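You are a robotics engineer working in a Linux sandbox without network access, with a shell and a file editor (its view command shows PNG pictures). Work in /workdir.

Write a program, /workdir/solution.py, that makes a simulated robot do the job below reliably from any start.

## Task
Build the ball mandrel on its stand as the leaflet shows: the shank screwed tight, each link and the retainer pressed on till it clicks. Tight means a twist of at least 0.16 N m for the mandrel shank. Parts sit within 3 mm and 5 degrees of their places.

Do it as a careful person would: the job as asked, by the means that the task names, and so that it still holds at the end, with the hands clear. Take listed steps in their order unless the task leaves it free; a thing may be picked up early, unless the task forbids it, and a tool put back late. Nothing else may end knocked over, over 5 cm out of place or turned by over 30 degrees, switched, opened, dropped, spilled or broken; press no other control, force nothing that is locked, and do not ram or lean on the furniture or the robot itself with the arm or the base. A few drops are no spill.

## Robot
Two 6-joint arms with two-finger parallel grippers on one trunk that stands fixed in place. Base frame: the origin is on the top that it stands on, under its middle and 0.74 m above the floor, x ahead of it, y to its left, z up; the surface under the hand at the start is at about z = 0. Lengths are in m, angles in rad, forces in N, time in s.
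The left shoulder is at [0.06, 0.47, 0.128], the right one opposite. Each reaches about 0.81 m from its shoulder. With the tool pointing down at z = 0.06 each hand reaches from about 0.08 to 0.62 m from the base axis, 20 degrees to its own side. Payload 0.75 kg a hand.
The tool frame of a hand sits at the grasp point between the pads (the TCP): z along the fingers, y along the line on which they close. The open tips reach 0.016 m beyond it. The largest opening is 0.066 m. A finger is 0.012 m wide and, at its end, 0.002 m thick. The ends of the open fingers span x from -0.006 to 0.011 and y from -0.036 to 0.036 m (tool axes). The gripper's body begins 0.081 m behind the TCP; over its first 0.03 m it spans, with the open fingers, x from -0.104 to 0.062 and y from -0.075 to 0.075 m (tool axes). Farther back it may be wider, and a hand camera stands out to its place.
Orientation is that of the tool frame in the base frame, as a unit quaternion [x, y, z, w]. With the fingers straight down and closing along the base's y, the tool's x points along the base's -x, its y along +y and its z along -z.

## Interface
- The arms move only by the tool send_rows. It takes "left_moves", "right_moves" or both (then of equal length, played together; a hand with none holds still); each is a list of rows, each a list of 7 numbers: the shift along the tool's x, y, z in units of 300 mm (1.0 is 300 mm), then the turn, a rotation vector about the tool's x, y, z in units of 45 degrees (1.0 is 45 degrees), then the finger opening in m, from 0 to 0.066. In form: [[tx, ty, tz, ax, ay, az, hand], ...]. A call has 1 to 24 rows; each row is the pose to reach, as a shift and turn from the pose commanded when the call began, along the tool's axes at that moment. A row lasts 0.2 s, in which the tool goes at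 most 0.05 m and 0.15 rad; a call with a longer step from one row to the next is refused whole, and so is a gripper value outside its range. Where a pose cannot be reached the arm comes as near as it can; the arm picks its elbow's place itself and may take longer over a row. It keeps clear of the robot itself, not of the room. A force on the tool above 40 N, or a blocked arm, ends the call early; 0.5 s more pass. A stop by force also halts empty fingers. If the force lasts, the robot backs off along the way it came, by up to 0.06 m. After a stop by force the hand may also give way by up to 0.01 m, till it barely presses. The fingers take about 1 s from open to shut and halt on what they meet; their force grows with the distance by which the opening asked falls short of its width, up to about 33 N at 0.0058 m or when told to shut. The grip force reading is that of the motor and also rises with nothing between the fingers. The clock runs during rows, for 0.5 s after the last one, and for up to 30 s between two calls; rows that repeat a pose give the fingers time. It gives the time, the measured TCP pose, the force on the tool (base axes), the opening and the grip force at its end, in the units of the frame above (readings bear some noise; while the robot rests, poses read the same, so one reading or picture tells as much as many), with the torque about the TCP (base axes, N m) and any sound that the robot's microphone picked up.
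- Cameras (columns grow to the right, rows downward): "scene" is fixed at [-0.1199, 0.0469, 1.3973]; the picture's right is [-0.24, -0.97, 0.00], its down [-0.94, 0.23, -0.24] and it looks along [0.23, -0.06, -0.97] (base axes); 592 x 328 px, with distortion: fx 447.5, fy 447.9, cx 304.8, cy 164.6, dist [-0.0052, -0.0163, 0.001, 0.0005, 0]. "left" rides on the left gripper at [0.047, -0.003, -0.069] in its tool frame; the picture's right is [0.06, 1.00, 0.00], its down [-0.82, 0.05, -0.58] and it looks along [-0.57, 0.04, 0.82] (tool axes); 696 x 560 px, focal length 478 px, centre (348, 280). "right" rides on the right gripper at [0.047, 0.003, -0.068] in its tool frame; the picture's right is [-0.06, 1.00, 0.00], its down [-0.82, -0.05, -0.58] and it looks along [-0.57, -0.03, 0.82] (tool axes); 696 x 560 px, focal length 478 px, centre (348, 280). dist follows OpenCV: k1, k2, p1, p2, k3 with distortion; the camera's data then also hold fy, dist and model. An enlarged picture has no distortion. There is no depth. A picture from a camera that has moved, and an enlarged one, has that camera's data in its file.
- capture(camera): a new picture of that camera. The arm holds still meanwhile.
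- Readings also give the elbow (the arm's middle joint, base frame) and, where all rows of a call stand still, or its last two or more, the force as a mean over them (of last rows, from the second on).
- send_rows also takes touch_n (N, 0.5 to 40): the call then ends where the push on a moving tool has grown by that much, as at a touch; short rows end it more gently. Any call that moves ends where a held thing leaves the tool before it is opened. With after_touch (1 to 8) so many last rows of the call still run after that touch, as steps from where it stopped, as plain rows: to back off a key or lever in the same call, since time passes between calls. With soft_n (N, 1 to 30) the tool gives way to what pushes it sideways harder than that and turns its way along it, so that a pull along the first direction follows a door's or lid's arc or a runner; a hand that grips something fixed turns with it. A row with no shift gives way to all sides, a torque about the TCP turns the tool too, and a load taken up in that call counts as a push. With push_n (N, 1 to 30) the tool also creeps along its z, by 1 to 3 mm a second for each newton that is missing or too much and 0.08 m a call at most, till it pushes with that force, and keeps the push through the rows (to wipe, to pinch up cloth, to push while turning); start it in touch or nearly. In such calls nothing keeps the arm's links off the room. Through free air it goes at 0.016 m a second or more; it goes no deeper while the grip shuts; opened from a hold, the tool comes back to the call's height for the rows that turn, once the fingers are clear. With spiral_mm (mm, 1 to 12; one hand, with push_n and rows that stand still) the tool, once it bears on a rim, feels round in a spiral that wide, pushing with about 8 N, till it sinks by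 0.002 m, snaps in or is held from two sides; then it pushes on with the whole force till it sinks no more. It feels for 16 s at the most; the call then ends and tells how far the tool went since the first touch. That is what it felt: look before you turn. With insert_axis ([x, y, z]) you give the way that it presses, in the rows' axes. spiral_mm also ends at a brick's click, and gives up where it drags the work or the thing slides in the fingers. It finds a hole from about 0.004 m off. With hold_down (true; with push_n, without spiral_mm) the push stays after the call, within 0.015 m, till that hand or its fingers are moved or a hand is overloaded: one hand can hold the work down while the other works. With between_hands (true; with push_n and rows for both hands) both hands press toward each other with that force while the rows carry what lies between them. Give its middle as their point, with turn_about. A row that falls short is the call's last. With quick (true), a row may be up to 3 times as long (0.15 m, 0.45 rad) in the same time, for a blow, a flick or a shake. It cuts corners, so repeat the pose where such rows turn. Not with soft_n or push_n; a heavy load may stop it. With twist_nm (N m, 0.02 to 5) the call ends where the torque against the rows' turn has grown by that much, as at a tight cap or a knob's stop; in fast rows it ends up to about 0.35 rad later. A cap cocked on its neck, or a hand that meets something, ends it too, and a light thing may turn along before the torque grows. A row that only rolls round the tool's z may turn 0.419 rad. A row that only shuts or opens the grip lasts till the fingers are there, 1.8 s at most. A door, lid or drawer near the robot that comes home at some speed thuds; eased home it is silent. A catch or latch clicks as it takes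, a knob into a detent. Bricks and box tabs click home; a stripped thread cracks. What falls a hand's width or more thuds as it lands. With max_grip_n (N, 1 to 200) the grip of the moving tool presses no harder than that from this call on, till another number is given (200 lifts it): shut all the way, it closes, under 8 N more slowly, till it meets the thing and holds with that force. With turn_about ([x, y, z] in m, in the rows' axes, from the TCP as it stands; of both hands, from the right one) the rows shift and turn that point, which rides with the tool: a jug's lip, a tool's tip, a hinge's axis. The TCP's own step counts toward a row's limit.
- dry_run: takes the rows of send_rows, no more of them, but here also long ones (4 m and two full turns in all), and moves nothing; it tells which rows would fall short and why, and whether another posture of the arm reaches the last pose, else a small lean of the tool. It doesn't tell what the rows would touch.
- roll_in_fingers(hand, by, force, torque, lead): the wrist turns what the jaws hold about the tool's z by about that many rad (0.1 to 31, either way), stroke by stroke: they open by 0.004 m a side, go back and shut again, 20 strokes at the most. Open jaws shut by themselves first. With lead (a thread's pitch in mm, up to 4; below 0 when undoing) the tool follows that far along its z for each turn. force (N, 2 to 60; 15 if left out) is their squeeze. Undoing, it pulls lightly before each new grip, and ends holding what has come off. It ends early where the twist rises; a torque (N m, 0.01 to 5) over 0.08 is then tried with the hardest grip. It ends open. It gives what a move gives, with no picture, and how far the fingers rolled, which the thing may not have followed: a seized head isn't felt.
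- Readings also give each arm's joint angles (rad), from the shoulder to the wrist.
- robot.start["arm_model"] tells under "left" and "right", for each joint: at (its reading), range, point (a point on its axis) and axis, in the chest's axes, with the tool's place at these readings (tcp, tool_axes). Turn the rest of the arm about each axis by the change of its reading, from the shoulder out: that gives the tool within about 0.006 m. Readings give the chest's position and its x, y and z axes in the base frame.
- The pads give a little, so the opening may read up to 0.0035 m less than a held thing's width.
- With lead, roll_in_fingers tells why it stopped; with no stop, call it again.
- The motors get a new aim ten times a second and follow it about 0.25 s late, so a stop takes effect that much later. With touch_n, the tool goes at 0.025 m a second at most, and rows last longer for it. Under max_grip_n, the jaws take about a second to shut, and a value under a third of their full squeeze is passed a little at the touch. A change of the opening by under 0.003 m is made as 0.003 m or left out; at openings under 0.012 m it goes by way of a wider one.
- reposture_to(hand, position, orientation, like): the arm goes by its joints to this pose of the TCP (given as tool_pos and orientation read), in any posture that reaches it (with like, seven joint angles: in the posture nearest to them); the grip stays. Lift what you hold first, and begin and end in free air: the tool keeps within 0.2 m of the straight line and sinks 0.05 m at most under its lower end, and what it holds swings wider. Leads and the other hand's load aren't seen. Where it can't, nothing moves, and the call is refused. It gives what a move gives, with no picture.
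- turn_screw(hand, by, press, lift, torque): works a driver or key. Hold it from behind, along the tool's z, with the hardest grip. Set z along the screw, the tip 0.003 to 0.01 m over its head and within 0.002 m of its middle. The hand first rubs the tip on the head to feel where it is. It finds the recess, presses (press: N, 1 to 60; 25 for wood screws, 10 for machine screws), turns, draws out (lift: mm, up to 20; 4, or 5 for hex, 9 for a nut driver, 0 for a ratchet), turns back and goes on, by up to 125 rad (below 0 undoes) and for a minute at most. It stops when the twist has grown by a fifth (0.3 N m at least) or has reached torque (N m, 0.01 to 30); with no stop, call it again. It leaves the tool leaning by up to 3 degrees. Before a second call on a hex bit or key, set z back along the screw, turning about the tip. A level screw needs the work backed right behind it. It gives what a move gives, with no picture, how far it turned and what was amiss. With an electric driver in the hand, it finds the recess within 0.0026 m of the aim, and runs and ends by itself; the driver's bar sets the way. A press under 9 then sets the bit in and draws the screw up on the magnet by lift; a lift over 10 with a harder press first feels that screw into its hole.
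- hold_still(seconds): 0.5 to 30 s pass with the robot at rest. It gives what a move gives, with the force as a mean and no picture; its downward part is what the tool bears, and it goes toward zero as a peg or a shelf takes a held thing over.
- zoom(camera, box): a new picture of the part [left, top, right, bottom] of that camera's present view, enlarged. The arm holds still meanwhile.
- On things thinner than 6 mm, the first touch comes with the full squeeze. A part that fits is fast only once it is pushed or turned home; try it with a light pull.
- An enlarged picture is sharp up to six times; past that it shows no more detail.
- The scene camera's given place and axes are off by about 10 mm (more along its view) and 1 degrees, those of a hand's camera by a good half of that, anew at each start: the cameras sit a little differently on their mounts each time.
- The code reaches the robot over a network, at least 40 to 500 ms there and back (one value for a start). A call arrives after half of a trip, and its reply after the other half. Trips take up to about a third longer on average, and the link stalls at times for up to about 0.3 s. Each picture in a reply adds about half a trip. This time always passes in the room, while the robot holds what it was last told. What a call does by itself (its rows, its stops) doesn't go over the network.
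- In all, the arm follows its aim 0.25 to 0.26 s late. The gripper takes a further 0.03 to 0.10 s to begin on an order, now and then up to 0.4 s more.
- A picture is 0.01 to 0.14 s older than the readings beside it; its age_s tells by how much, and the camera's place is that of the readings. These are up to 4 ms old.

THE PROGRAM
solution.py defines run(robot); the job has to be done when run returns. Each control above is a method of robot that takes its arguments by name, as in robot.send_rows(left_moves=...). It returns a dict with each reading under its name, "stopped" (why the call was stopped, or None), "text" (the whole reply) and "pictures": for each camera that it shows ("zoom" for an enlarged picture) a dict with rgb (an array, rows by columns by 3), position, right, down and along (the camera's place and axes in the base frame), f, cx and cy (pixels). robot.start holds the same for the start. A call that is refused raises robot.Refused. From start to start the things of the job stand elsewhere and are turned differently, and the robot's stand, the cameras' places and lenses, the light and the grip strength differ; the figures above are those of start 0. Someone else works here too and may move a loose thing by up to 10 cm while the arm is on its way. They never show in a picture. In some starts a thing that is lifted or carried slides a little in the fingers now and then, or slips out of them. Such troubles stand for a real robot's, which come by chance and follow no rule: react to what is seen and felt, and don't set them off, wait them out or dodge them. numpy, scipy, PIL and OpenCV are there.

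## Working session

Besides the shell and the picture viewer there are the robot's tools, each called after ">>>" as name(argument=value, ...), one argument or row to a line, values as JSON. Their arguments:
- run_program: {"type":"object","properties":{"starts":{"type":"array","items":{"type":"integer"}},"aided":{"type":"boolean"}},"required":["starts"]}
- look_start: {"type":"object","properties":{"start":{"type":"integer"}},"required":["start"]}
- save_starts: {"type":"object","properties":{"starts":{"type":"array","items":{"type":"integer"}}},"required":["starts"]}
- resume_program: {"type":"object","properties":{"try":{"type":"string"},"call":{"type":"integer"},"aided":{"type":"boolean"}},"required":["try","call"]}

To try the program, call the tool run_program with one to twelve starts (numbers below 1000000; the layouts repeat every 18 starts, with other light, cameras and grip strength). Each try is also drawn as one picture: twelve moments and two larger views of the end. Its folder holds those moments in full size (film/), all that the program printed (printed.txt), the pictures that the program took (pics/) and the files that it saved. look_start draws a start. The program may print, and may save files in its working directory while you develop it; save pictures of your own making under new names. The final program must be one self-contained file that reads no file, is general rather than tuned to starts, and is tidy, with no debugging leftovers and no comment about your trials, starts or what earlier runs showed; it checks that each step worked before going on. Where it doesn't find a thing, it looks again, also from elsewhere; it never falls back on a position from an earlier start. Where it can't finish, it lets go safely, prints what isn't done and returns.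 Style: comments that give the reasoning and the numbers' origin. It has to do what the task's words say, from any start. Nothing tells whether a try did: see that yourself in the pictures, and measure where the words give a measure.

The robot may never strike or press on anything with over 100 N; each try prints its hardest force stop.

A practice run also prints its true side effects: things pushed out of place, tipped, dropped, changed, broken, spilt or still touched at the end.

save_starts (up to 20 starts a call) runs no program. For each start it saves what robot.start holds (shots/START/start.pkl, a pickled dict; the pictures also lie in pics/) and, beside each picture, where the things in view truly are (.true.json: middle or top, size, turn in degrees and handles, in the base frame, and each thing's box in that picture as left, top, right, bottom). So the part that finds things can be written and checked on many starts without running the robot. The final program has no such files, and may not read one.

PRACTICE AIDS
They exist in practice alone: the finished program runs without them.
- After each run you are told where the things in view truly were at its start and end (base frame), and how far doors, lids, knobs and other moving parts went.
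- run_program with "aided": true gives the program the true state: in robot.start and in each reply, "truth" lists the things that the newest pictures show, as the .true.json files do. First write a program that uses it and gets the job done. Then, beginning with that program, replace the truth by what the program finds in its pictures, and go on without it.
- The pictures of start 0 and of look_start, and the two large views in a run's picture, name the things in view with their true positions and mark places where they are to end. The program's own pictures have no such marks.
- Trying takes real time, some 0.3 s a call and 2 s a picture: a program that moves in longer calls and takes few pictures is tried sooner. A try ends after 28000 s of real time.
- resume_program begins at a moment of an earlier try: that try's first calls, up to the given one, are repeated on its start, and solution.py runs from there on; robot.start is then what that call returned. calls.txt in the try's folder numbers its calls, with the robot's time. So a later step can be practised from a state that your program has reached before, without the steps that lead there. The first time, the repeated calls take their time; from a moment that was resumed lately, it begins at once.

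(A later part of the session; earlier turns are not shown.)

```bash
cd /workdir && ls && wc -l src/*.py dev/harness.py && cat dev/mk.sh && cat dev/harness.py && cat src/a_geom.py src/b_shapes.py
```

```text
__pycache__
dev
pics
runs
shots
solution.py
src
start0
tmp
  107 src/a_geom.py
  195 src/b_shapes.py
  206 src/c_vision.py
   66 src/d_chain.py
  224 src/e_arm.py
  150 src/f_room.py
  160 src/g_find.py
  148 src/h_job.py
  573 src/i_job.py
   57 dev/harness.py
 1886 total
#!/bin/bash
cd /workdir; cat src/*.py dev/harness.py "$@" > solution.py; python3 -m py_compile solution.py && echo ok


# ======================= development harness (not part of the final program)
import pickle, sys, time
np.set_printoptions(precision=4, suppress=True, linewidth=200)
EVENTS=[]
def short(r): return ' | '.join(l for l in r['text'].split('\n') if not l.startswith(('left_','right_','chest','clock','left joints','right joints')))
class Spy:
    def __init__(s,robot): s._r=robot; s.start=robot.start; s.Refused=robot.Refused; s.n=0; s.truth=robot.start.get('truth'); s.last=robot.start; LOGT[0]=s
    def __getattr__(s,name):
        def call(**kw):
            s.n+=1
            r=getattr(s._r,name)(**kw)
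            if r.get('truth') is not None: s.truth=r['truth']
            if 'clock' in r: s.last=r
            EVENTS.append((s.n,name,kw,{k:v for k,v in r.items()}))
            return r
        return call
def dump(robot,**kw):
    for e in EVENTS:
        for p in e[3].get('pictures',{}).values():
            if isinstance(p['rgb'],np.ndarray): p['rgb']=None
    st=dict(robot.start); st['pictures']={k:{**p,'rgb':None} for k,p in st['pictures'].items()}
    pickle.dump(dict(start=st,events=EVENTS,**kw),open('log.pkl','wb'))
def thing(T,name,k=0): return [t for t in T if name in t['name']][k]
def checkpoint(job,name):
    robot=job.robot; job.robot=job.scene.robot=None
    for a in job.arms: a.robot=None
    pickle.dump((robot.n,job),open('ck_%s.pkl'%name,'wb'))
    job.robot=job.scene.robot=robot
    for a in job.arms: a.robot=robot
    log('checkpoint',name)
def restore(robot,path):
    class U(pickle.Unpickler):
        def find_class(s,m,n): return globals()[n] if n in globals() and isinstance(globals()[n],type) and not m.startswith(('numpy','scipy')) else super().find_class(m,n)
    n,job=U(open(path,'rb')).load(); job.robot=job.scene.robot=robot; robot.n=n
    for a in job.arms: a.robot=robot
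    return job
import types
_m=types.ModuleType(__name__); 
def _register():
    if __name__ not in sys.modules or not hasattr(sys.modules[__name__],'Arm'):
        _m.__dict__.update(globals()); sys.modules[__name__]=_m
SHOTS=[0]
def snap(tag,view,*things):
    im=(255*(view.rgb[...,::-1]/255.)**0.7).astype('u1').copy()
    for shape,pose in things:
        sp=max(0.4e-3,7*view.depth(pose[:3,3])/view.f)
        for u in outline(view,shape,pose,sp)[1]: cv2.circle(im,tuple(np.round(u*16).astype(int)),14,(0,255,0),-1,cv2.LINE_AA,4)
    SHOTS[0]+=1; cv2.imwrite('s%03d_%s.jpg'%(SHOTS[0],tag.replace(' ','_')),im)
def true_part(t):
    kind={'mandrel ball':'ball','mandrel shank':'shank','steel mandrel link':'steel link','black mandrel link':'black link','blue ball retainer':'retainer'}.get(t['name'])
    return kind and Part(kind,resting(SHAPES[kind],t['centre'],t['yaw']*DEG,t['tilt']*DEG))
def fmt(g): return (np.asarray(g)/doubt(1,1)).round(1)
LOGT=[None]
def log(*a):
    r=LOGT[0]; print(('%4d %6.1f'%(r.n,r.last.get('clock',0)) if r else ''),*a)
from collections import Counter, namedtuple
from itertools import islice, product

import cv2
import numpy as np
from scipy.optimize import least_squares
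from scipy.spatial import ConvexHull
from scipy.spatial.distance import cdist
from scipy.spatial.transform import Rotation

MM = 1e-3
DEG = np.pi / 180
X, Y, UP = np.eye(3)


class Trouble(Exception):
    """A step did not work out; the message says what was seen or felt."""


class Lost(Trouble):
    """A part was looked for from everywhere, in vain."""


# ---------------------------------------------------------------- poses (4 x 4 matrices)

def unit(v):
    v = np.asarray(v, float)
    return v / np.maximum(np.linalg.norm(v, axis=-1, keepdims=True), 1e-12)


def norm(v):
    return float(np.linalg.norm(v))


def rot(vector):
    return Rotation.from_rotvec(vector).as_matrix()


def rotvec(matrix):
    return Rotation.from_matrix(matrix[:3, :3]).as_rotvec()


def frame(place=(0, 0, 0), axes=np.eye(3)):
    pose = np.eye(4)
    pose[:3, :3], pose[:3, 3] = axes, place
    return pose


def inv(pose):
    return frame(-pose[:3, :3].T @ pose[:3, 3], pose[:3, :3].T)


def put(pose, points):
    return np.asarray(points, float) @ pose[:3, :3].T + pose[:3, 3]


def put_balls(pose, balls):
    return np.c_[put(pose, balls[:, :3]), balls[:, 3]]


def shifted(pose, by):
    return frame(by) @ pose


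def turned(pose, by, about):
    return frame(about - rot(by) @ about, rot(by)) @ pose


def swing(a, b):
    """The shortest turn that takes direction a to direction b."""
    axis = np.cross(a, b)
    if norm(axis) < 1e-9 and np.dot(a, b) < 0:
        return np.pi * unit(np.cross(a, [0.3, 0.9, 0.1]))
    return unit(axis) * np.arctan2(norm(axis), np.dot(a, b))


def gap(goal, pose):
    """Shift and turn (base axes) that lead from pose to goal."""
    return np.r_[goal[:3, 3] - pose[:3, 3], rotvec(goal @ inv(pose))]


def moved(pose, step):
    return frame(pose[:3, 3] + step[:3], rot(step[3:]) @ pose[:3, :3])


def heading(angle):
    return np.array([np.cos(angle), np.sin(angle), 0.0])


def bearing(v):
    return float(np.arctan2(v[1], v[0]))


def wrap(angle):
    return (angle + np.pi) % (2 * np.pi) - np.pi


def flat(pose):
    """The pose set level on the table."""
    return frame([*pose[:2, 3], 0], rot(bearing(pose[:3, 0]) * UP))


def tool_axes(yaw, pitch):
    """Fingers down, then pitched toward the heading yaw; the hand camera trails behind them."""
    return rot(yaw * UP) @ rot(-pitch * Y) @ np.diag([-1.0, 1.0, -1.0])


# ---------------------------------------------------------------- shapes
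# A shape gives the edges that an eye sees of it, and tells which points it hides.

class Lathe:
    """A turned body. Its profile lists (radius, height) in mm, from the bottom round the
    outside to the top; a third entry marks a corner that shows no line (smooth shading)."""

    CELL = 0.1 * MM

    def __init__(self, profile):
        self.r, self.z = np.array([p[:2] for p in profile], float).T * MM
        self.sharp = np.array([len(p) == 2 for p in profile])
        self.radius, self.height = self.r.max(), self.z.max()
        self.middle = np.array([0, 0, (self.z.min() + self.height) / 2])
        corners = np.round(np.c_[self.r, self.z - self.z.min()] / self.CELL).astype(np.int32) + [0, 2]
        corners[corners[:, 0] == 0, 0] = -3
        solid = np.zeros(corners.max(0)[::-1] + 3, np.uint8)
        # Shrunk by a cell, so that a point on the surface does not hide itself.
        self.solid = cv2.erode(cv2.fillPoly(solid, [corners], 1), np.ones((3, 3), np.uint8)) > 0
        # Its bulk as a row of balls (x, y, z, radius) along the axis.
        rows = np.linspace(0, len(solid), 2 * int(self.height / 0.012 + 1) + 1).astype(int)[1::2]
        self.balls = np.array([[0, 0, self.z.min() + row * self.CELL,
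                                np.flatnonzero(self.solid[row]).max() * self.CELL + MM] for row in rows])
        self.bulk = np.average(self.balls[:, :3], 0, self.balls[:, 3] ** 2)

    def edges(self, eye, spacing):
        r, z = self.r, self.z
        dr, dz = np.diff(r), np.diff(z)
        away, height = np.hypot(eye[0], eye[1]), eye[2]
        points, tangents = [], []
        for k in np.flatnonzero(r > 0):
            count = max(8, int(2 * np.pi * r[k] / spacing))
            phi = (np.arange(count) + 0.5) * 2 * np.pi / count
            before, after = (dz[j] * (away * np.cos(phi) - r[j]) > dr[j] * (height - z[j])
                             for j in (max(k - 1, 0), min(k, len(dr) - 1)))
            phi = phi[(before | after) if self.sharp[k] else (before ^ after)]
            points.append(np.c_[r[k] * np.cos(phi), r[k] * np.sin(phi), z[k] + 0 * phi])
            tangents.append(np.c_[-np.sin(phi), np.cos(phi), 0 * phi])
        for k in np.flatnonzero(dz > 0):
            # Outline of a cone: where its surface turns away from the eye.
            cos = (r[k] - dr[k] * (z[k] - height) / dz[k]) / max(away, 1e-9)
            count = int(np.hypot(dr[k], dz[k]) / spacing + 0.5)
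            if abs(cos) < 1 and count:
                t = (np.arange(count)[:, None] + 0.5) / count
                for side in (-1, 1):
                    out = np.array([cos, side * np.sqrt(1 - cos * cos), 0])
                    points.append((r[k] + t * dr[k]) * out + (z[k] + t * dz[k]) * UP)
                    tangents.append(np.tile(unit(dr[k] * out + dz[k] * UP), (count, 1)))
        spin = rot(bearing(eye) * UP).T
        points, tangents = np.vstack(points) @ spin, np.vstack(tangents) @ spin
        seen = ~self.hides(eye, points)
        return points[seen], tangents[seen]

    def hides(self, eye, points):
        way = unit(eye - points)
        # Fine steps off the point itself, even ones through the body's bounding ball.
        reach = np.hypot(self.radius, self.height - self.middle[2])
        through = ((self.middle - points) * way).sum(1)[:, None] + np.linspace(-reach, reach, 30)
        steps = np.c_[np.tile(np.geomspace(0.4, 6, 8) * MM, (len(points), 1)), through]
        steps = np.clip(steps, 0.4 * MM, np.linalg.norm(eye - points, axis=1)[:, None])
        on_ray = points[:, None] + steps[..., None] * way[:, None]
        rows = np.round((on_ray[..., 2] - self.z.min()) / self.CELL).astype(int) + 2
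        cols = np.round(np.hypot(on_ray[..., 0], on_ray[..., 1]) / self.CELL).astype(int)
        last_row, last_col = np.array(self.solid.shape) - 1
        return self.solid[np.clip(rows, 0, last_row), np.minimum(cols, last_col)].any(1)


def along_lines(corners, spacing):
    """Points and tangents along an open line through the corners."""
    points, tangents = [], []
    for a, b in zip(corners[:-1], corners[1:]):
        count = max(1, int(norm(b - a) / spacing + 0.5))
        points.append(a + (np.arange(count)[:, None] + 0.5) / count * (b - a))
        tangents.append(np.tile(unit(b - a), (count, 1)))
    return np.vstack(points), np.vstack(tangents)


class Lines:
    """Edges that are seen from every side."""

    def __init__(self, *lines):
        self.lines = lines

    def edges(self, eye, spacing):
        return tuple(map(np.vstack, zip(*(along_lines(line, spacing) for line in self.lines))))

    def hides(self, eye, points):
        return np.zeros(len(points), bool)


class Block:
    """A convex body that only hides."""

    def __init__(self, corners):
        self.planes = ConvexHull(corners).equations

    def edges(self, eye, spacing):
        return np.zeros((0, 3)), np.zeros((0, 3))

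    def hides(self, eye, points):
        start = points @ self.planes[:, :3].T + self.planes[:, 3]
        rate = (eye - points) @ self.planes[:, :3].T
        cross = -start / np.where(abs(rate) < 1e-12, 1e-12, rate)
        enter = np.where(rate < 0, cross, 0).max(1)
        leave = np.where(rate >= 0, cross, 1).min(1)
        return np.maximum(enter, 0) < np.minimum(leave, 1)


class Plate(Lines):
    """The stand's plate, 80 x 120 x 12 mm. Its rounded rims show no crisp line, so only the
    outline counts: 1 mm over the foot of the sides that face the eye, 1 mm under the top of the others."""

    def __init__(self):
        super().__init__(np.array([[-40, -60, 1], [40, -60, 1], [40, 60, 1], [-40, 60, 1], [-40, -60, 1]]) * MM)

    def edges(self, eye, spacing):
        points, tangents = super().edges(eye, 2 * spacing)
        faces_eye = ((eye - points) * np.cross(tangents, UP)).sum(1) > 0
        points[~faces_eye, 2] = 11.2 * MM
        return points, tangents


class Group:
    """Shapes at fixed poses in one frame, which hide each other."""

    def __init__(self, members):
        self.members = list(members)

    def edges(self, eye, spacing):
        found = []
        for shape, pose in self.members:
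            points, tangents = shape.edges(put(inv(pose), eye), spacing)
            points, tangents = put(pose, points), tangents @ pose[:3, :3].T
            seen = ~Group(m for m in self.members if m[1] is not pose).hides(eye, points)
            found.append((points[seen], tangents[seen]))
        return tuple(map(np.vstack, zip(*found)))

    def hides(self, eye, points):
        hidden = np.zeros(len(points), bool)
        for shape, pose in self.members if len(points) else ():
            back = inv(pose)
            hidden |= shape.hides(put(back, eye), put(back, points))
        return hidden


# The parts' profiles, measured from close pictures of them.
SOFT = "smooth"


def pin(foot, ball):
    """The 16 mm shaft that takes a ball, and the ball end (of that radius) on top of it."""
    return [(8, foot), (8, foot + 16.8), (6.8, foot + 18), (0.72 * ball, foot + 18),
            (0.72 * ball, foot + 20, SOFT), (ball, foot + 22.5, SOFT), (ball, foot + 25, SOFT),
            (0.6 * ball, foot + 28), (0, foot + 28)]


def link(socket, ball):
    return Lathe([(0, 11), (socket, 11, SOFT), (socket, 1.2), (socket + 1.1, 0), (11.1, 0), (12, 0.9),
                  (12, 13.1), (11.1, 14)] + pin(14, ball))


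SHAPES = {
    "shank": Lathe([(0, 18), (6.3, 18, SOFT), (6.3, 1.1), (7.4, 0), (18, 0), (19, 1), (19, 59), (18, 60)]
                   + pin(60, 5.5)),
    "steel link": link(6.0, 5.0),
    "black link": link(5.3, 4.0),
    "ball": Lathe([(8.2, 16, SOFT), (8.2, 1), (9.2, 0), (16.7, 0), (18.1, 4.1, SOFT), (18.65, 8.5, SOFT),
                   (18.1, 12.9, SOFT), (16.7, 17), (9.2, 17), (8.2, 16)]),
    "retainer": Lathe([(0, 11), (4.3, 11, SOFT), (4.3, 1), (5.3, 0), (12, 0), (12, 12.5, SOFT), (10.5, 16),
                       (6, 17.5, SOFT), (0, 18)]),
}
POST_TOP, STUD_TOP = 40 * MM, 56 * MM
THREAD = [(6 if k % 2 else 4.9, 40 + 0.96 * k, SOFT) for k in range(14)]
POST = Lathe([(0, 12), (20, 12), (20, 20), (13, 22), (13, 40)] + THREAD + [(4.9, 53.5), (4.9, 56), (0, 56)])
HEXAGON = np.array([heading(k * np.pi / 3) for k in range(7)]) * 7.1 * MM
BOLTS = Lines(*(HEXAGON + np.array([x, y, 16]) * MM for x in (-27, 27) for y in (-47, 47)))
STAND = Group([(Plate(), frame()), (BOLTS, frame()), (POST, frame())])

# The leaflet is an A3 page that leans back on a strut; its y axis points to the back. Whatever
# stands behind it is out of sight, so its bulk takes in a good stretch there.
PAGE = np.array([[-210, -97, 0], [210, -97, 0], [210, 42, 265], [-210, 42, 265]]) * MM
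LEAFLET_BULK = np.vstack([PAGE, PAGE * [1, 0, 1] + 0.35 * Y])

# One finger in tool axes (mm; y from half the opening): its outline as the hand camera sees
# it, and the corners of its bulk.
FINGER_OUTLINE = np.array([[13.5, 12.2, -8.3], [8.5, 1.5, 16.2], [8.7, -0.1, 15.9], [-1.2, -0.1, 15.9],
                           [-17.1, 4.9, -22.5]]) * MM
FINGER_BULK = np.array([[9, -0.3, 16.5], [9, 1.9, 16.5], [-1.6, -0.3, 16.5], [-1.6, 1.9, 16.5],
                        [24, 5, -55], [23, 32, -55], [-31, 8, -55], [-28, 32, -55]]) * MM


def both_fingers(corners, opening):
    return [(corners + opening / 2 * Y) * [1, side, 1] for side in (-1, 1)]
```

```bash
cd /workdir && cat src/c_vision.py src/d_chain.py
```

```text
# ---------------------------------------------------------------- fitting shapes to pictures

class View:
    """A picture with its camera's pose (columns: right, down, along) and what blocks its sight."""

    def __init__(self, picture, pose=None):
        self.rgb, self.f = picture["rgb"], picture["f"]
        self.centre = np.array([picture["cx"], picture["cy"]]) - 0.5
        if "dist" in picture:
            plain = np.array([[self.f, 0, self.centre[0]], [0, self.f, self.centre[1]], [0, 0, 1]])
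            lens = plain.copy()
            lens[1, 1] = picture.get("fy", self.f)
            self.rgb = cv2.undistort(self.rgb, lens, np.array(picture["dist"], float), None, plain)
        self.pose = camera_pose(picture) if pose is None else pose
        self.size = np.array(self.rgb.shape[1::-1])
        self.smooth = cv2.GaussianBlur(self.rgb.astype(np.float32), (0, 0), 0.8)
        self.blockers = []
        self.maps = {}

    @property
    def eye(self):
        return self.pose[:3, 3]

    def depth(self, points):
        return (points - self.eye) @ self.pose[:3, 2]

    def project(self, points):
        local = (points - self.eye) @ self.pose[:3, :3]
        return self.centre + self.f * local[..., :2] / np.maximum(local[..., 2:], 1e-3)

    def ray(self, pixels):
        flat = (np.asarray(pixels, float) - self.centre) / self.f
        return np.concatenate([flat, np.ones_like(flat[..., :1])], -1) @ self.pose[:3, :3].T

    def on_level(self, pixels, height):
        ray = self.ray(pixels)
        return self.eye + ray * (height - self.eye[2]) / np.minimum(ray[..., 2:], -1e-3)

    def inside(self, pixels, margin=3):
        return ((pixels > margin) & (pixels < self.size - 1 - margin)).all(-1)

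    def clear(self, points):
        return ~Group(self.blockers).hides(self.eye, points)

    def colours(self, pixels):
        pixels = np.asarray(pixels, np.float32)
        flat = pixels.reshape(-1, 1, 2) if pixels.ndim < 3 else pixels
        found = cv2.remap(self.smooth, flat, None, cv2.INTER_LINEAR, borderMode=cv2.BORDER_REPLICATE)
        return found.reshape(pixels.shape[:-1] + (3,))

    def edge_maps(self, shrink):
        """For eight directions, how clearly an edge faces that way (0 to 1), at 1 / shrink size."""
        if shrink not in self.maps:
            small = cv2.resize(self.smooth, None, fx=1 / shrink, fy=1 / shrink, interpolation=cv2.INTER_AREA)
            dx, dy = (cv2.Sobel(small, cv2.CV_32F, k, 1 - k) / 8 for k in (1, 0))
            xx, yy, xy = (dx * dx).sum(2), (dy * dy).sum(2), (dx * dy).sum(2)
            power = (xx + yy) / (cv2.blur(small.mean(2), (7, 7)) + 25) ** 2
            strength, double = power / (power + 0.07 ** 2), np.arctan2(2 * xy, xx - yy)
            maps = np.array([strength * np.maximum(np.cos(double - k * np.pi / 4), 0) ** 2 for k in range(8)])
            # Less the mean over all directions, so that mere clutter scores nothing.
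            self.maps[shrink] = np.array([cv2.GaussianBlur(m, (0, 0), 0.8) for m in maps - maps.mean(0)],
                                         np.float32)
        return self.maps[shrink]


def camera_pose(picture):
    axes = np.array([picture[k] for k in ("right", "down", "along")], float).T
    return frame(picture["position"], Rotation.from_matrix(axes).as_matrix())


def take_picture(robot, camera, pose, at, field):
    """A picture from a camera at that pose; with at, enlarged round that point till it is field (m) high."""
    lens = robot.start["pictures"][camera]
    size = np.array(lens["rgb"].shape[1::-1])
    local = UP if at is None else put(inv(pose), at)
    zoom = 1 if at is None else min(6, size[1] / lens["f"] * local[2] / field)
    if zoom < 1.3:
        return robot.capture(camera=camera)["pictures"][camera]
    middle = np.array([lens["cx"], lens["cy"]]) + lens["f"] * local[:2] / local[2]
    corner = np.clip(middle - size / zoom / 2, 0, size - size / zoom)
    return robot.zoom(camera=camera, box=[int(v) for v in (*corner, *(corner + size / zoom))])["pictures"]["zoom"]


class Scene:
    """The fixed camera."""

    def __init__(self, robot):
        self.robot, self.pose = robot, camera_pose(robot.start["pictures"]["scene"])

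    def look(self, at=None, field=None):
        return View(take_picture(self.robot, "scene", self.pose, at, field), self.pose)


def outline(view, shape, pose, spacing, everything=False):
    """A shape's edge points in sight: places, pixels and the edges' normals in the picture."""
    points, tangents = shape.edges(put(inv(pose), view.eye), spacing)
    points, tangents = put(pose, points), tangents @ pose[:3, :3].T
    pixels = view.project(points)
    along = unit(view.project(points + 0.1 * MM * tangents) - pixels)
    keep = view.depth(points) > 0.02
    if not everything:
        keep &= view.inside(pixels) & view.clear(points)
    # Rims that fall together in the picture, as those of a chamfer seen from afar, count once.
    cell = spacing * view.f / max(np.mean(view.depth(points)), 0.02) if len(points) else 1
    crowd = (cdist(pixels, pixels) < 0.8 * cell) & (abs(along @ along.T) > 0.8)
    keep &= crowd.sum(1) * (0.618 * np.arange(len(points)) % 1) < 1
    return points[keep], pixels[keep], along[keep, ::-1] * [1, -1]


def search(view, shape, poses, pivot, reach, grain):
    """Slides each of the poses across the picture by up to reach (m), in steps of about grain (m).
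    Gives (score, pose) for each, best first; the pivot (shape axes) keeps its depth."""
    found = []
    shrink = max(1, int(round(grain * view.f / view.depth(put(poses[0], pivot)))))
    maps = view.edge_maps(shrink)
    for pose in poses:
        middle = put(pose, pivot)
        depth = view.depth(middle)
        _, pixels, normals = outline(view, shape, pose, 1.5 * grain, everything=reach > 15 * MM)
        span = int(reach * view.f / max(depth, 0.02) / shrink) + 1
        total = np.zeros((2 * span + 1, 2 * span + 1), np.float32)
        faces = np.round(np.arctan2(normals[:, 1], normals[:, 0]) / (np.pi / 8)).astype(int) % 8
        for (u, v), k in zip(np.round((pixels + 0.5) / shrink - 0.5).astype(int) - span, faces):
            top, left = max(-v, 0), max(-u, 0)
            patch = maps[k, v + top:max(v + 2 * span + 1, 0), u + left:max(u + 2 * span + 1, 0)]
            total[top:top + patch.shape[0], left:left + patch.shape[1]] += patch
        v, u = np.unravel_index(total.argmax(), total.shape)
        by = view.pose[:3, :2] @ np.array([u - span, v - span]) * shrink * depth / view.f
        # The part is turned with the ray that leads to it, so that it looks the same there.
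        new = turned(shifted(pose, by), swing(middle - view.eye, middle + by - view.eye), middle + by)
        found.append((total[v, u] / max(len(pixels), 10), new))
    return sorted(found, key=lambda item: -item[0])


def nearest_edges(view, pixels, normals, width):
    """How far along each normal (px) the picture's nearest clear edge lies, and how clear it is."""
    steps = np.arange(-2.5 * width - 1.5, 2.5 * width + 1.6, 0.5)
    line = pixels[:, None] + steps[:, None] * normals[:, None]
    side = (normals[:, ::-1] * [1, -1])[:, None]
    strips = np.array([view.colours(line + k * side) for k in (-3, -1.5, 0, 1.5, 3)])
    colours = strips.mean(0)
    # Contrast relative to the brightness there, less what runs across the edge's direction.
    level = colours.mean((1, 2))[:, None] + 25
    slope = np.linalg.norm(np.gradient(colours, 0.5, axis=1), axis=2) / level
    aslant = np.linalg.norm(strips[3] - strips[1], axis=2) / 3 / level
    clarity = np.clip((slope - aslant - 0.015) / 0.05, 0, 1)
    peak = (slope[:, 1:-1] >= slope[:, :-2]) & (slope[:, 1:-1] > slope[:, 2:])
    merit = peak * (clarity * np.minimum(slope, 0.2) ** 0.5)[:, 1:-1] * np.exp(-0.5 * (steps[1:-1] / width) ** 2)
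    rows, best = np.arange(len(pixels)), merit.argmax(1) + 1
    before, at, after = (slope[rows, best + k] for k in (-1, 0, 1))
    fine = np.clip(0.5 * (before - after) / np.minimum(before - 2 * at + after, -1e-9), -0.5, 0.5)
    return steps[best] + 0.5 * fine, clarity[rows, best] * (merit.max(1) > 0)


class Fit:
    """A fitted pose. score is the share of edges found; weight is the inverse covariance, from the
    picture alone, of a shift and a turn about the point pivot (base frame)."""

    def __init__(self, pose, score, pivot, weight):
        self.pose, self.score, self.pivot, self.weight = pose, score, pivot, weight


def refine(view, shape, pose, pivot, prior, spread, spacing, widths=(5, 4, 3, 2, 1.5, 1.2, 1, 1)):
    """Pulls a pose onto the picture's edges. spread is the doubt about the prior pose: six
    deviations (base axes) of the pivot's place and of the turn."""
    belief = np.diag(1 / np.asarray(spread, float) ** 2)
    score, weight = 0.0, np.zeros((6, 6))
    for width in widths:
        points, pixels, normals = outline(view, shape, pose, spacing)
        if len(points) < 12:
            return Fit(pose, 0.0, put(pose, pivot), np.zeros((6, 6)))
        offsets, clarity = nearest_edges(view, pixels, normals, width)
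        middle = put(pose, pivot)
        plane = np.c_[normals * view.f, -((pixels - view.centre) * normals).sum(1)]
        pull = plane @ view.pose[:3, :3].T / view.depth(points)[:, None]
        slopes = np.c_[pull, np.cross(points - middle, pull)]
        back = np.r_[put(prior, pivot) - middle, rotvec(prior @ inv(pose))]
        step = np.zeros(6)
        for _ in range(4):
            # Neighbouring points share their errors: together they count as 60 of half a pixel.
            trust = clarity / (1 + ((offsets - slopes @ step) / (0.7 * width)) ** 2)
            trust *= min(1, 60 / len(points)) / (0.5 * width) ** 2
            weight = slopes.T @ (slopes * trust[:, None])
            step = np.linalg.solve(weight + belief, slopes.T @ (trust * offsets) + belief @ back)
        pose = shifted(turned(pose, step[3:], middle), step[:3])
        score = float(np.mean(clarity * (abs(offsets - slopes @ step) < 1.2)))
    return Fit(pose, score, put(pose, pivot), weight)


def locate(view, shape, guesses, pivot, reach, spread, tries=2, grain=0.6 * MM):
    """The best fit of a shape within reach (m, across the picture) of any of the guessed poses."""
    grain = max(grain, 2.5 * view.depth(put(guesses[0], pivot)) / view.f)
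    found = search(view, shape, guesses, pivot, reach, grain)
    return max((refine(view, shape, pose, pivot, pose, spread, 1.2 * grain) for _, pose in found[:tries]),
               key=lambda fit: fit.score)


def doubt(place, turn):
    return np.r_[np.broadcast_to(place, 3) * MM, np.broadcast_to(turn, 3) * DEG]


def at_depths(view, pose, pivot, steps):
    """The pose moved along its line of sight by each of the steps (mm)."""
    return [shifted(pose, unit(put(pose, pivot) - view.eye) * step * MM) for step in steps]


# ---------------------------------------------------------------- an arm's kinematics

class Chain:
    """The six joints that move, from robot.start["arm_model"], as they lie at zero readings:
    waist, shoulder and elbow place the wrist, where the axes of the last three meet."""

    MOVING = [0, 1, 3, 4, 5, 6]

    def __init__(self, model, chest):
        self.range = np.array(model["range"])[self.MOVING]
        axes, points, back = [], [], chest
        for j in self.MOVING:
            axes.append(np.round(back[:3, :3] @ model["axis"][j]))
            points.append(put(back, model["point"][j]))
            back = turned(back, -model["at"][j] * axes[-1], points[-1])
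        self.axes, self.points = np.array(axes), np.array(points)
        self.tool = frame(put(back, model["tcp"]))
        self.shoulder, elbow, self.wrist = self.points[[1, 2, 4]]
        self.upper, self.lean = norm(elbow - self.shoulder), np.arctan2(*(elbow - self.shoulder)[[0, 2]])
        self.fore, self.hand = norm(self.wrist - elbow), norm(self.tool[:3, 3] - self.wrist)

    def links(self, joints):
        """For each joint, how all beyond it has moved from the zero posture."""
        poses, pose = [], np.eye(4)
        for angle, axis, point in zip(joints, self.axes, self.points):
            turn = cv2.Rodrigues(angle * axis)[0]
            pose = pose @ frame(point - turn @ point, turn)
            poses.append(pose)
        return poses

    def forward(self, joints):
        return self.links(joints)[-1] @ self.tool

    def jacobian(self, joints, point=(0, 0, 0)):
        """How a point (tool axes) shifts and the tool turns with each joint."""
        links = self.links(joints)
        tcp = put(links[-1] @ self.tool, point)
        axes = np.array([link[:3, :3] @ axis for link, axis in zip(links, self.axes)])
        points = np.array([put(link, point) for link, point in zip(links, self.points)])
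        return np.c_[np.cross(axes, tcp - points), axes].T

    def inverse(self, pose, near=None):
        """Joints for a tool pose, elbow up; of the wrist's two ways the one nearer to near.
        None where the arm is too short."""
        wrist = pose[:3, 3] - self.hand * pose[:3, 2] - self.shoulder
        span = norm(wrist)
        cos = (span ** 2 - self.upper ** 2 - self.fore ** 2) / (2 * self.upper * self.fore)
        if abs(cos) >= 1:
            return None
        bend = np.arccos(cos)
        waist = bearing(wrist)
        shoulder = (np.arctan2(np.hypot(*wrist[:2]), wrist[2]) - self.lean
                    - np.arctan2(self.fore * np.sin(bend), self.upper + self.fore * cos))
        elbow = bend + self.lean
        rest = (cv2.Rodrigues(waist * UP)[0] @ cv2.Rodrigues((shoulder + elbow) * Y)[0]).T @ pose[:3, :3]
        roll, tilt = np.arctan2(rest[1, 2], rest[0, 2]), np.arccos(np.clip(rest[2, 2], -1, 1))
        spin = np.arctan2(rest[2, 1], -rest[2, 0])
        ways = np.array([[waist, shoulder, elbow, roll, tilt, spin],
                         [waist, shoulder, elbow, wrap(roll + np.pi), -tilt, wrap(spin + np.pi)]]) * self.axes.sum(1)
        return ways[0] if near is None else min(ways, key=lambda way: abs(way - near)[3:].sum())

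    def room(self, joints):
        """How far (rad) the joints are from their limits."""
        return float(np.minimum(joints - self.range[:, 0], self.range[:, 1] - joints).min())
```

```bash
cd /workdir && cat src/e_arm.py src/f_room.py
```

```text
# ---------------------------------------------------------------- one arm with its camera

OPEN = 0.066
ROW_SHIFT, ROW_TURN, ROWS = 0.3, np.pi / 4, 24
# The hand's bulk as balls (x, y, z, radius in mm, tool axes): rail, camera, the housing
# opposite it, motor and wrist; and one finger (y from half the opening).
HAND_BALLS = np.array([[0, y, -88, 24] for y in (-58, -29, 0, 29, 58)]
                      + [[53, 0, -79, 14], [-88, -13, -112, 22], [-88, 13, -112, 22], [-58, 0, -125, 22],
                         [-5, 0, -122, 35], [0, 0, -160, 35], [0, 0, -200, 42]]) * MM
FINGER_BALLS = np.array([[3.5, 0, 10, 5], [2.5, 3, -1, 8], [1, 7, -16, 13], [-1, 13, -35, 20],
                         [-3, 17, -56, 26]]) * MM
FINGER_COUNT = 2 * len(FINGER_BALLS)


class Arm:
    """Poses are true ones: the readings corrected by the joints' zero errors. Only aim, the
    pose last commanded, is kept in the robot's own terms."""

    def __init__(self, robot, name):
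        self.robot, self.name = robot, name
        self.side = 1 if name == "left" else -1
        start = robot.start
        self.chain = Chain(start["arm_model"][name], frame(start["chest position"]))
        self.errors = np.zeros(6)
        self.take_readings(start)
        self.aim = self.reading
        self.grip = min(self.opening, OPEN)
        # The camera's place on the hand as the robot's description gives it.
        self.mount = self.stated_mount = camera_pose({
            "position": [0.0471, -0.003 * self.side, -0.0683], "right": [0.0606 * self.side, 0.9982, 0],
            "down": [-0.8169, 0.0494 * self.side, -0.5746], "along": [-0.5736, 0.035 * self.side, 0.8184]})
        self.held = None        # the part in the fingers, its pose in tool axes
        self.exit = None        # at close quarters: the pose and the opening for a straight way out
        self.heard = ""
        self.cut_short = False
        self.stuck = 0

    def take_readings(self, reply):
        self.reading = frame(reply[self.name + "_tool_pos"],
                             Rotation.from_quat(reply[self.name + "_orientation"]).as_matrix())
        self.read_joints = np.array(reply[self.name + "_joint angles"])[Chain.MOVING]
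        self.opening = reply[self.name + "_gripper_width"]
        self.wrench = np.r_[reply.get(self.name + "_mean force", reply[self.name + "_ft_force"]),
                            reply[self.name + "_ft_torque"]]

    def corrected(self, reading, read_joints, errors):
        return self.chain.forward(read_joints + errors) @ inv(self.chain.forward(read_joints)) @ reading

    @property
    def pose(self):
        return self.corrected(self.reading, self.read_joints, self.errors)

    @property
    def joints(self):
        return self.read_joints + self.errors

    @property
    def pushing(self):
        """The downward push (N) by the shoulder's torque alone, which the other joints' friction doesn't blur."""
        slopes = self.chain.jacobian(self.joints)[:, 1]
        return float(slopes @ self.wrench / min(slopes[2], -0.1))

    @property
    def twisting(self):
        """The torque (N m) against a roll about the tool's z."""
        return float(-self.wrench[3:] @ self.pose[:3, 2])

    def as_read(self, joints):
        return self.chain.forward(joints - self.errors)

    def solve(self, pose, margin=0.1):
        """Joints for a pose, if the arm works well there: off its limits, not quite stretched,
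        and with the wrist bent, since a straight wrist has to whirl for small corrections."""
        joints = self.chain.inverse(pose)
        if joints is None or self.chain.room(joints - self.errors) < margin:
            return None
        return joints if joints[4] > 0.2 + margin and joints[2] > self.chain.lean + 0.2 + margin else None

    def balls(self, joints, opening=None, load=None):
        """The arm's bulk as balls (x, y, z, radius), with a load's (in tool axes) if given."""
        opening = self.opening if opening is None else opening
        links = self.chain.links(joints)
        tool = links[-1] @ self.chain.tool
        local = np.vstack([(FINGER_BALLS + [0, opening / 2, 0, 0]) * [1, side, 1, 1] for side in (-1, 1)]
                          + [HAND_BALLS] + ([] if load is None else [load]))
        elbow, wrist = put(links[1], self.chain.points[2]), put(links[2], self.chain.wrist)
        limbs = np.vstack([np.linspace(elbow, wrist, 7)[:-1], np.linspace(elbow, self.chain.shoulder, 6)[1:3]])
        return np.vstack([put_balls(tool, local), np.c_[limbs, np.full(len(limbs), 0.04)]])

    def rows(self, aims):
        steps = [inv(self.aim) @ aim for aim in aims]
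        return {self.name + "_moves": [[*map(float, step[:3, 3] / ROW_SHIFT), *map(float, rotvec(step) / ROW_TURN),
                                        float(self.grip)] for step in steps]}

    def send(self, aims, **options):
        """Runs through the aims. After a stop or a shortfall the robot's aim is about where
        the tool stands, and the rest is left out."""
        self.stuck = 0
        for first in range(0, len(aims), ROWS):
            batch = aims[first:first + ROWS]
            reply = self.robot.send_rows(**self.rows(batch), **options)
            self.take_readings(reply)
            self.cut_short = bool(reply["stopped"]) or "out of reach" in reply["text"]
            self.heard += str(reply.get("heard") or "")
            self.aim = self.reading if self.cut_short else batch[-1]
            if self.cut_short or reply.get("heard"): log("  !!", self.name, short(reply))  #DEV
            if self.held is not None and self.grip == 0 and self.opening < 0.004:
                kind, self.held = self.held.kind, None
                raise Trouble("the %s slipped out of the fingers" % kind)
            if self.cut_short:
                break

    def step(self, by, pace=0.03, rest=1, **options):
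        """Moves the aim by a shift and turn (base axes), in a straight line."""
        count = int(max(norm(by[:3]) / pace, norm(by[3:]) / 0.12)) + 1
        aims = [moved(self.aim, by * (k + 1) / count) for k in range(count)]
        self.send(aims + aims[-1:] * rest, **options)

    def roll(self, angle, lead=0.0, rest=1, **options):
        """Turns the last joint alone, while the tool advances by lead (m) a turn."""
        count = int(abs(angle) / 0.4) + 1
        aims = [self.aim @ frame(part * lead / (2 * np.pi) * UP, rot(part * UP))
                for part in np.linspace(0, angle, count + 1)[1:]]
        # A row tells its turn from the call's beginning, and that has to stay under half a turn.
        for batch in np.array_split(aims, int(abs(angle) / 2.9) + 1):
            self.send([*batch, *[batch[-1]] * rest], **options)
            if self.cut_short:
                break

    def relax(self):
        """Takes the aim back to where the tool stands, so that it no longer presses or twists."""
        self.step(gap(self.reading, self.aim), pace=0.008)

    def miss(self, goal):
        """Shift and turn that are lacking for a pose. With a part in hand, its mouth is what counts."""
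        mouth = np.eye(4) if self.held is None else frame(self.held.pose[:3, 3])
        return gap(goal @ mouth, self.pose @ mouth)

    def nudge(self, goal, slack=0.0, pace=0.01, **options):
        """Leads the aim on by what each joint lacks for the goal. Shoulder and elbow have much friction
        and move in jerks: they are left alone for small errors (slack: m of height), which the
        other joints make up for. The shoulder gets a larger lead while it doesn't follow."""
        before = self.chain.inverse(self.reading, self.read_joints)
        wanted = self.chain.inverse(goal, self.joints)
        if wanted is None or before is None:
            raise Trouble("the %s arm is too short for a move" % self.name)
        lack = wanted - self.chain.inverse(self.pose, self.joints)
        used = abs(lack) >= [0, slack / 0.5, 0.01, 0, 0, 0]
        if not used.all():
            mouth = np.zeros(3) if self.held is None else self.held.pose[:3, 3]
            slopes = self.chain.jacobian(wanted, mouth) / doubt((0.3, 0.3, 0.5 + slack / MM), (0.7, 0.7, 1.5))[:, None]
            lack[used], lack[~used] = np.linalg.lstsq(slopes[:, used], slopes @ lack, rcond=0.02)[0], 0
        lead = lack - 0.25 * np.clip(lack, -0.02, 0.02)
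        if self.stuck * lack[1] > 0:
            lead[1] += np.clip(lack[1], -0.006, 0.006)
        aimed = self.chain.inverse(self.aim, before)
        self.step(gap(self.chain.forward(aimed + lead), self.chain.forward(aimed)), pace, **options)
        gone = self.read_joints[1] - before[1]
        self.stuck = np.sign(lack[1]) if gone * np.sign(lack[1]) < 0.3 * abs(lack[1]) else 0

    def settle(self, goal, level=1.0, height=1.5, tries=12, pace=0.01):
        """Creeps up on a pose till it is within so many mm of it, sideways and in height.
        Friction alone reads as a push of up to some 10 N; more means that something is in the way."""
        for attempt in range(tries + 1):
            miss = self.miss(goal)
            if norm(miss[:2]) < level * MM and abs(miss[2]) < height * MM and norm(miss[3:5]) < 1.2 * DEG:
                return True
            if attempt < tries:
                self.nudge(goal, 0.7 * height * MM, pace)
                if self.cut_short or (self.pushing > 16 and miss[2] < 0):
                    raise Trouble("the %s hand met something" % self.name)
        log("  unsettled", fmt(miss), level, height)  #DEV
        return False

    def travel(self, path):
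        """Follows straight lines in the joints through the postures of a path."""
        aims, last = [], self.joints
        for joints in path:
            fine = [self.as_read(last + t * (joints - last)) for t in np.linspace(0, 1, 61)[1:]]
            for pose, following in zip(fine, fine[1:] + [None]):
                ahead = np.ones(6) if following is None else gap(following, aims[-1] if aims else self.aim)
                if norm(ahead[:3]) > 0.04 or norm(ahead[3:]) > 0.135:
                    aims.append(pose)
            # The arm trails its aim and would cut the corner without a pause there.
            aims.append(aims[-1])
            last = joints
        self.send(aims)
        if self.cut_short:
            raise Trouble("the %s arm was stopped on its way" % self.name)

    def allows(self, path):
        """Whether the robot would follow a path: it keeps its own distance from its body."""
        stops = [self.joints] + list(path)
        count = ROWS // len(path)
        aims = [self.as_read(a + (b - a) * (k + 1) / count) for a, b in zip(stops, stops[1:]) for k in range(count)]
        try:
            return "fall short" not in self.robot.dry_run(**self.rows(aims))["text"]
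        except self.robot.Refused:
            return True

    def fingers(self, opening, **options):
        self.grip = min(opening, OPEN)
        self.send([self.aim] * 2, **options)

    def look(self, at=None, field=None):
        picture = take_picture(self.robot, self.name, self.pose @ self.mount, at, field)
        # The arm creeps on for a while after a move; the picture tells where it has got to.
        self.reading = camera_pose(picture) @ inv(self.stated_mount)
        view = View(picture, self.pose @ self.mount)
        view.blockers = [(Block(corners), self.pose) for corners in both_fingers(FINGER_BULK, self.opening)]
        return view

    def find_mount(self, picture):
        """Where the camera sits on the hand, from the open fingers' outline in its picture."""
        view = View(picture, self.stated_mount)
        shape, tips = Lines(*both_fingers(FINGER_OUTLINE, self.opening)), np.array([4, 0, 16]) * MM
        found = search(view, shape, at_depths(view, frame(), tips, range(-24, 25, 2)), tips, 15 * MM, 0.6 * MM)
        fit = max((refine(view, shape, pose, tips, frame(), doubt(8, 0.4), MM) for _, pose in found[:3]),
                  key=lambda fit: fit.score)
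        if fit.score > 0.8:
            self.mount = inv(fit.pose) @ self.stated_mount
        return fit.score > 0.8


# ---------------------------------------------------------------- what stands where

class Part:
    """One of the mandrel's parts. Its frame has the origin in the bottom face and z up its axis."""

    def __init__(self, kind, pose):
        self.kind, self.shape, self.pose = kind, SHAPES[kind], pose

    @property
    def middle(self):
        return put(self.pose, self.shape.bulk)

    @property
    def tilt(self):
        return float(np.arccos(np.clip(self.pose[2, 2], -1, 1)))

    @property
    def yaw(self):
        return bearing(np.cross(self.pose[:3, 1], UP))

    @property
    def balls(self):
        return put_balls(self.pose, self.shape.balls)


def resting(shape, point, yaw, tilt):
    """The pose of a shape on the table with its bulk over a point, its axis tilted toward yaw."""
    axes = rot(yaw * UP) @ rot(tilt * Y)
    place = np.array([point[0], point[1], 0]) - axes @ shape.bulk
    place[2] = (shape.r * np.sin(tilt) - shape.z * np.cos(tilt)).max()
    return frame(place, axes)


class Room:
    """The things that the arms have to keep off, and ways between them."""

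    # The robot's own mast, which leans back by 15 degrees, and the arms' pedestals, as balls.
    BODY = np.array([[0, 0, 0.015, 0.05], [0, 0, 0.065, 0.038]]
                    + [[-0.27 * (z - 0.07), 0, z, 0.022] for z in np.arange(0.1, 0.7, 0.02)]
                    + [[0.06, y, z, 0.065] for y in (-0.47, 0.47) for z in (0.02, 0.07, 0.12)]
                    + [[*([0.06, y, 0] + 0.075 * heading(k * np.pi / 6)), 0.03] for y in (-0.47, 0.47)
                       for k in range(12)])
    PLATE = np.array([[x, y, z] for x in (-40, 40) for y in (-60, 60) for z in (0, 17)]) * MM
    # On the way the arms pass over anything that may lie about unseen: the shank is 38 mm thick.
    LITTER = 0.038

    def __init__(self, arms):
        self.arms = arms
        self.stand = self.leaflet = None
        self.stack, self.loose = [], []
        self.margin = 0.04      # till the arms are surveyed
        self.dice = np.random.default_rng(0)

    def gauge(self, arm, but=()):
        """A function that tells how far each of some balls (rows) is from each thing (columns; the
        last one is the table), for all things but those named."""
        groups = [self.BODY] + [other.balls(other.joints) for other in self.arms if other not in (arm, *but)]
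        groups += [part.balls for part in self.stack + self.loose if part not in but]
        blocks = []
        if self.stand is not None:
            groups.append(put_balls(self.stand, POST.balls))
            blocks.append(Block(put(self.stand, self.PLATE)))
        if self.leaflet is not None:
            blocks.append(Block(put(self.leaflet, LEAFLET_BULK)))
        things, firsts = np.vstack(groups), np.cumsum([0] + [len(group) for group in groups[:-1]])

        def distances(balls):
            gaps = [np.minimum.reduceat(cdist(balls[:, :3], things[:, :3]) - things[:, 3], firsts, axis=1)]
            gaps += [(balls[:, :3] @ block.planes[:, :3].T + block.planes[:, 3]).max(1) for block in blocks]
            return np.column_stack(gaps + [balls[:, 2]]) - balls[:, 3:]
        return distances

    def routes(self, arm, goal):
        """Paths (lists of postures) from where an arm stands to a posture, simple ones first."""
        distances, load = self.gauge(arm), None if arm.held is None else arm.held.balls

        def gaps(joints):
            return distances(arm.balls(joints, max(arm.opening, arm.grip), load))

        start = arm.joints
        margins = np.full(gaps(start).shape[1], self.margin)
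        margins[-1] += self.LITTER
        # Near the path's ends, each ball may come a little closer to each thing than it is there.
        ends = [(end, gaps(end) - 0.3 * abs(gaps(end)) - MM) for end in (start, goal)]

        def free(a, b):
            for joints in np.linspace(a, b, int(abs(b - a).max() / 0.04) + 2):
                needed = np.minimum(*(tight + 0.06 * max(norm(joints - end) - 0.25, 0) for end, tight in ends))
                if (gaps(joints) < np.minimum(needed, margins)).any():
                    return False
            return True

        def raised(joints, by):
            return joints - by * np.eye(6)[1]

        def ideas():
            yield []
            for by in (0.15, 0.35, 0.6):
                yield [raised(start, by)]
                yield [raised(goal, by)]
                yield [raised(start, by), raised(goal, by)]
            for count in range(150):
                via = raised(start + self.dice.random(6) * (goal - start), 0.3) + self.dice.normal(0, 0.3, 6)
                yield [via] if count % 2 else [raised(start, 0.2), via, raised(goal, 0.2)]

        for vias in ideas():
            stops = [start] + vias + [goal]
            if (all(arm.chain.room(via) > 0.1 and via[4] > 0.25 and via[2] > 0.4 for via in vias)
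                    and all(free(a, b) for a, b in zip(stops, stops[1:]))):
                yield stops[1:]

    def go(self, arm, goal, then=()):
        """Takes an arm to a posture, if there is a way and the robot also lets it go on to those of then."""
        for path in islice(self.routes(arm, goal), 4):
            if arm.allows(path + list(then)):
                arm.travel(path)
                return True
        return False


class Survey:
    """The joints' zero errors put the hands some millimetres and degrees off their readings.
    Pictures of the stand from several postures give these errors, and the stand's pose with them."""

    def __init__(self, room):
        self.room, self.sights = room, []

    def add(self, arm, stand):
        self.sights.append((arm, arm.reading, arm.read_joints, inv(arm.pose) @ stand))
        arms = self.room.arms
        # The wrist's joints may be degrees off, those that carry the arm less.
        spread = np.tile([2, 1, 1, 3, 3, 3], 2) * DEG

        def stand_pose(x):
            return frame([x[0], x[1], 0], rot(x[2] * UP))

        def misfit(x):
            errors = dict(zip(arms, x[3:].reshape(2, 6)))
            gaps = [gap(by.corrected(reading, joints, errors[by]) @ seen, stand_pose(x)) / doubt(0.5, 0.2)
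                    for by, reading, joints, seen in self.sights]
            return np.r_[np.ravel(gaps), x[3:] / spread]

        first = np.r_[stand[:2, 3], bearing(stand[:3, 0]), np.ravel([each.errors for each in arms])]
        x = least_squares(misfit, first, loss="soft_l1", f_scale=2, x_scale=0.01).x
        self.room.stand = stand_pose(x)
        for each, errors in zip(arms, x[3:].reshape(2, 6)):
            each.errors = errors
        return misfit(x)
```

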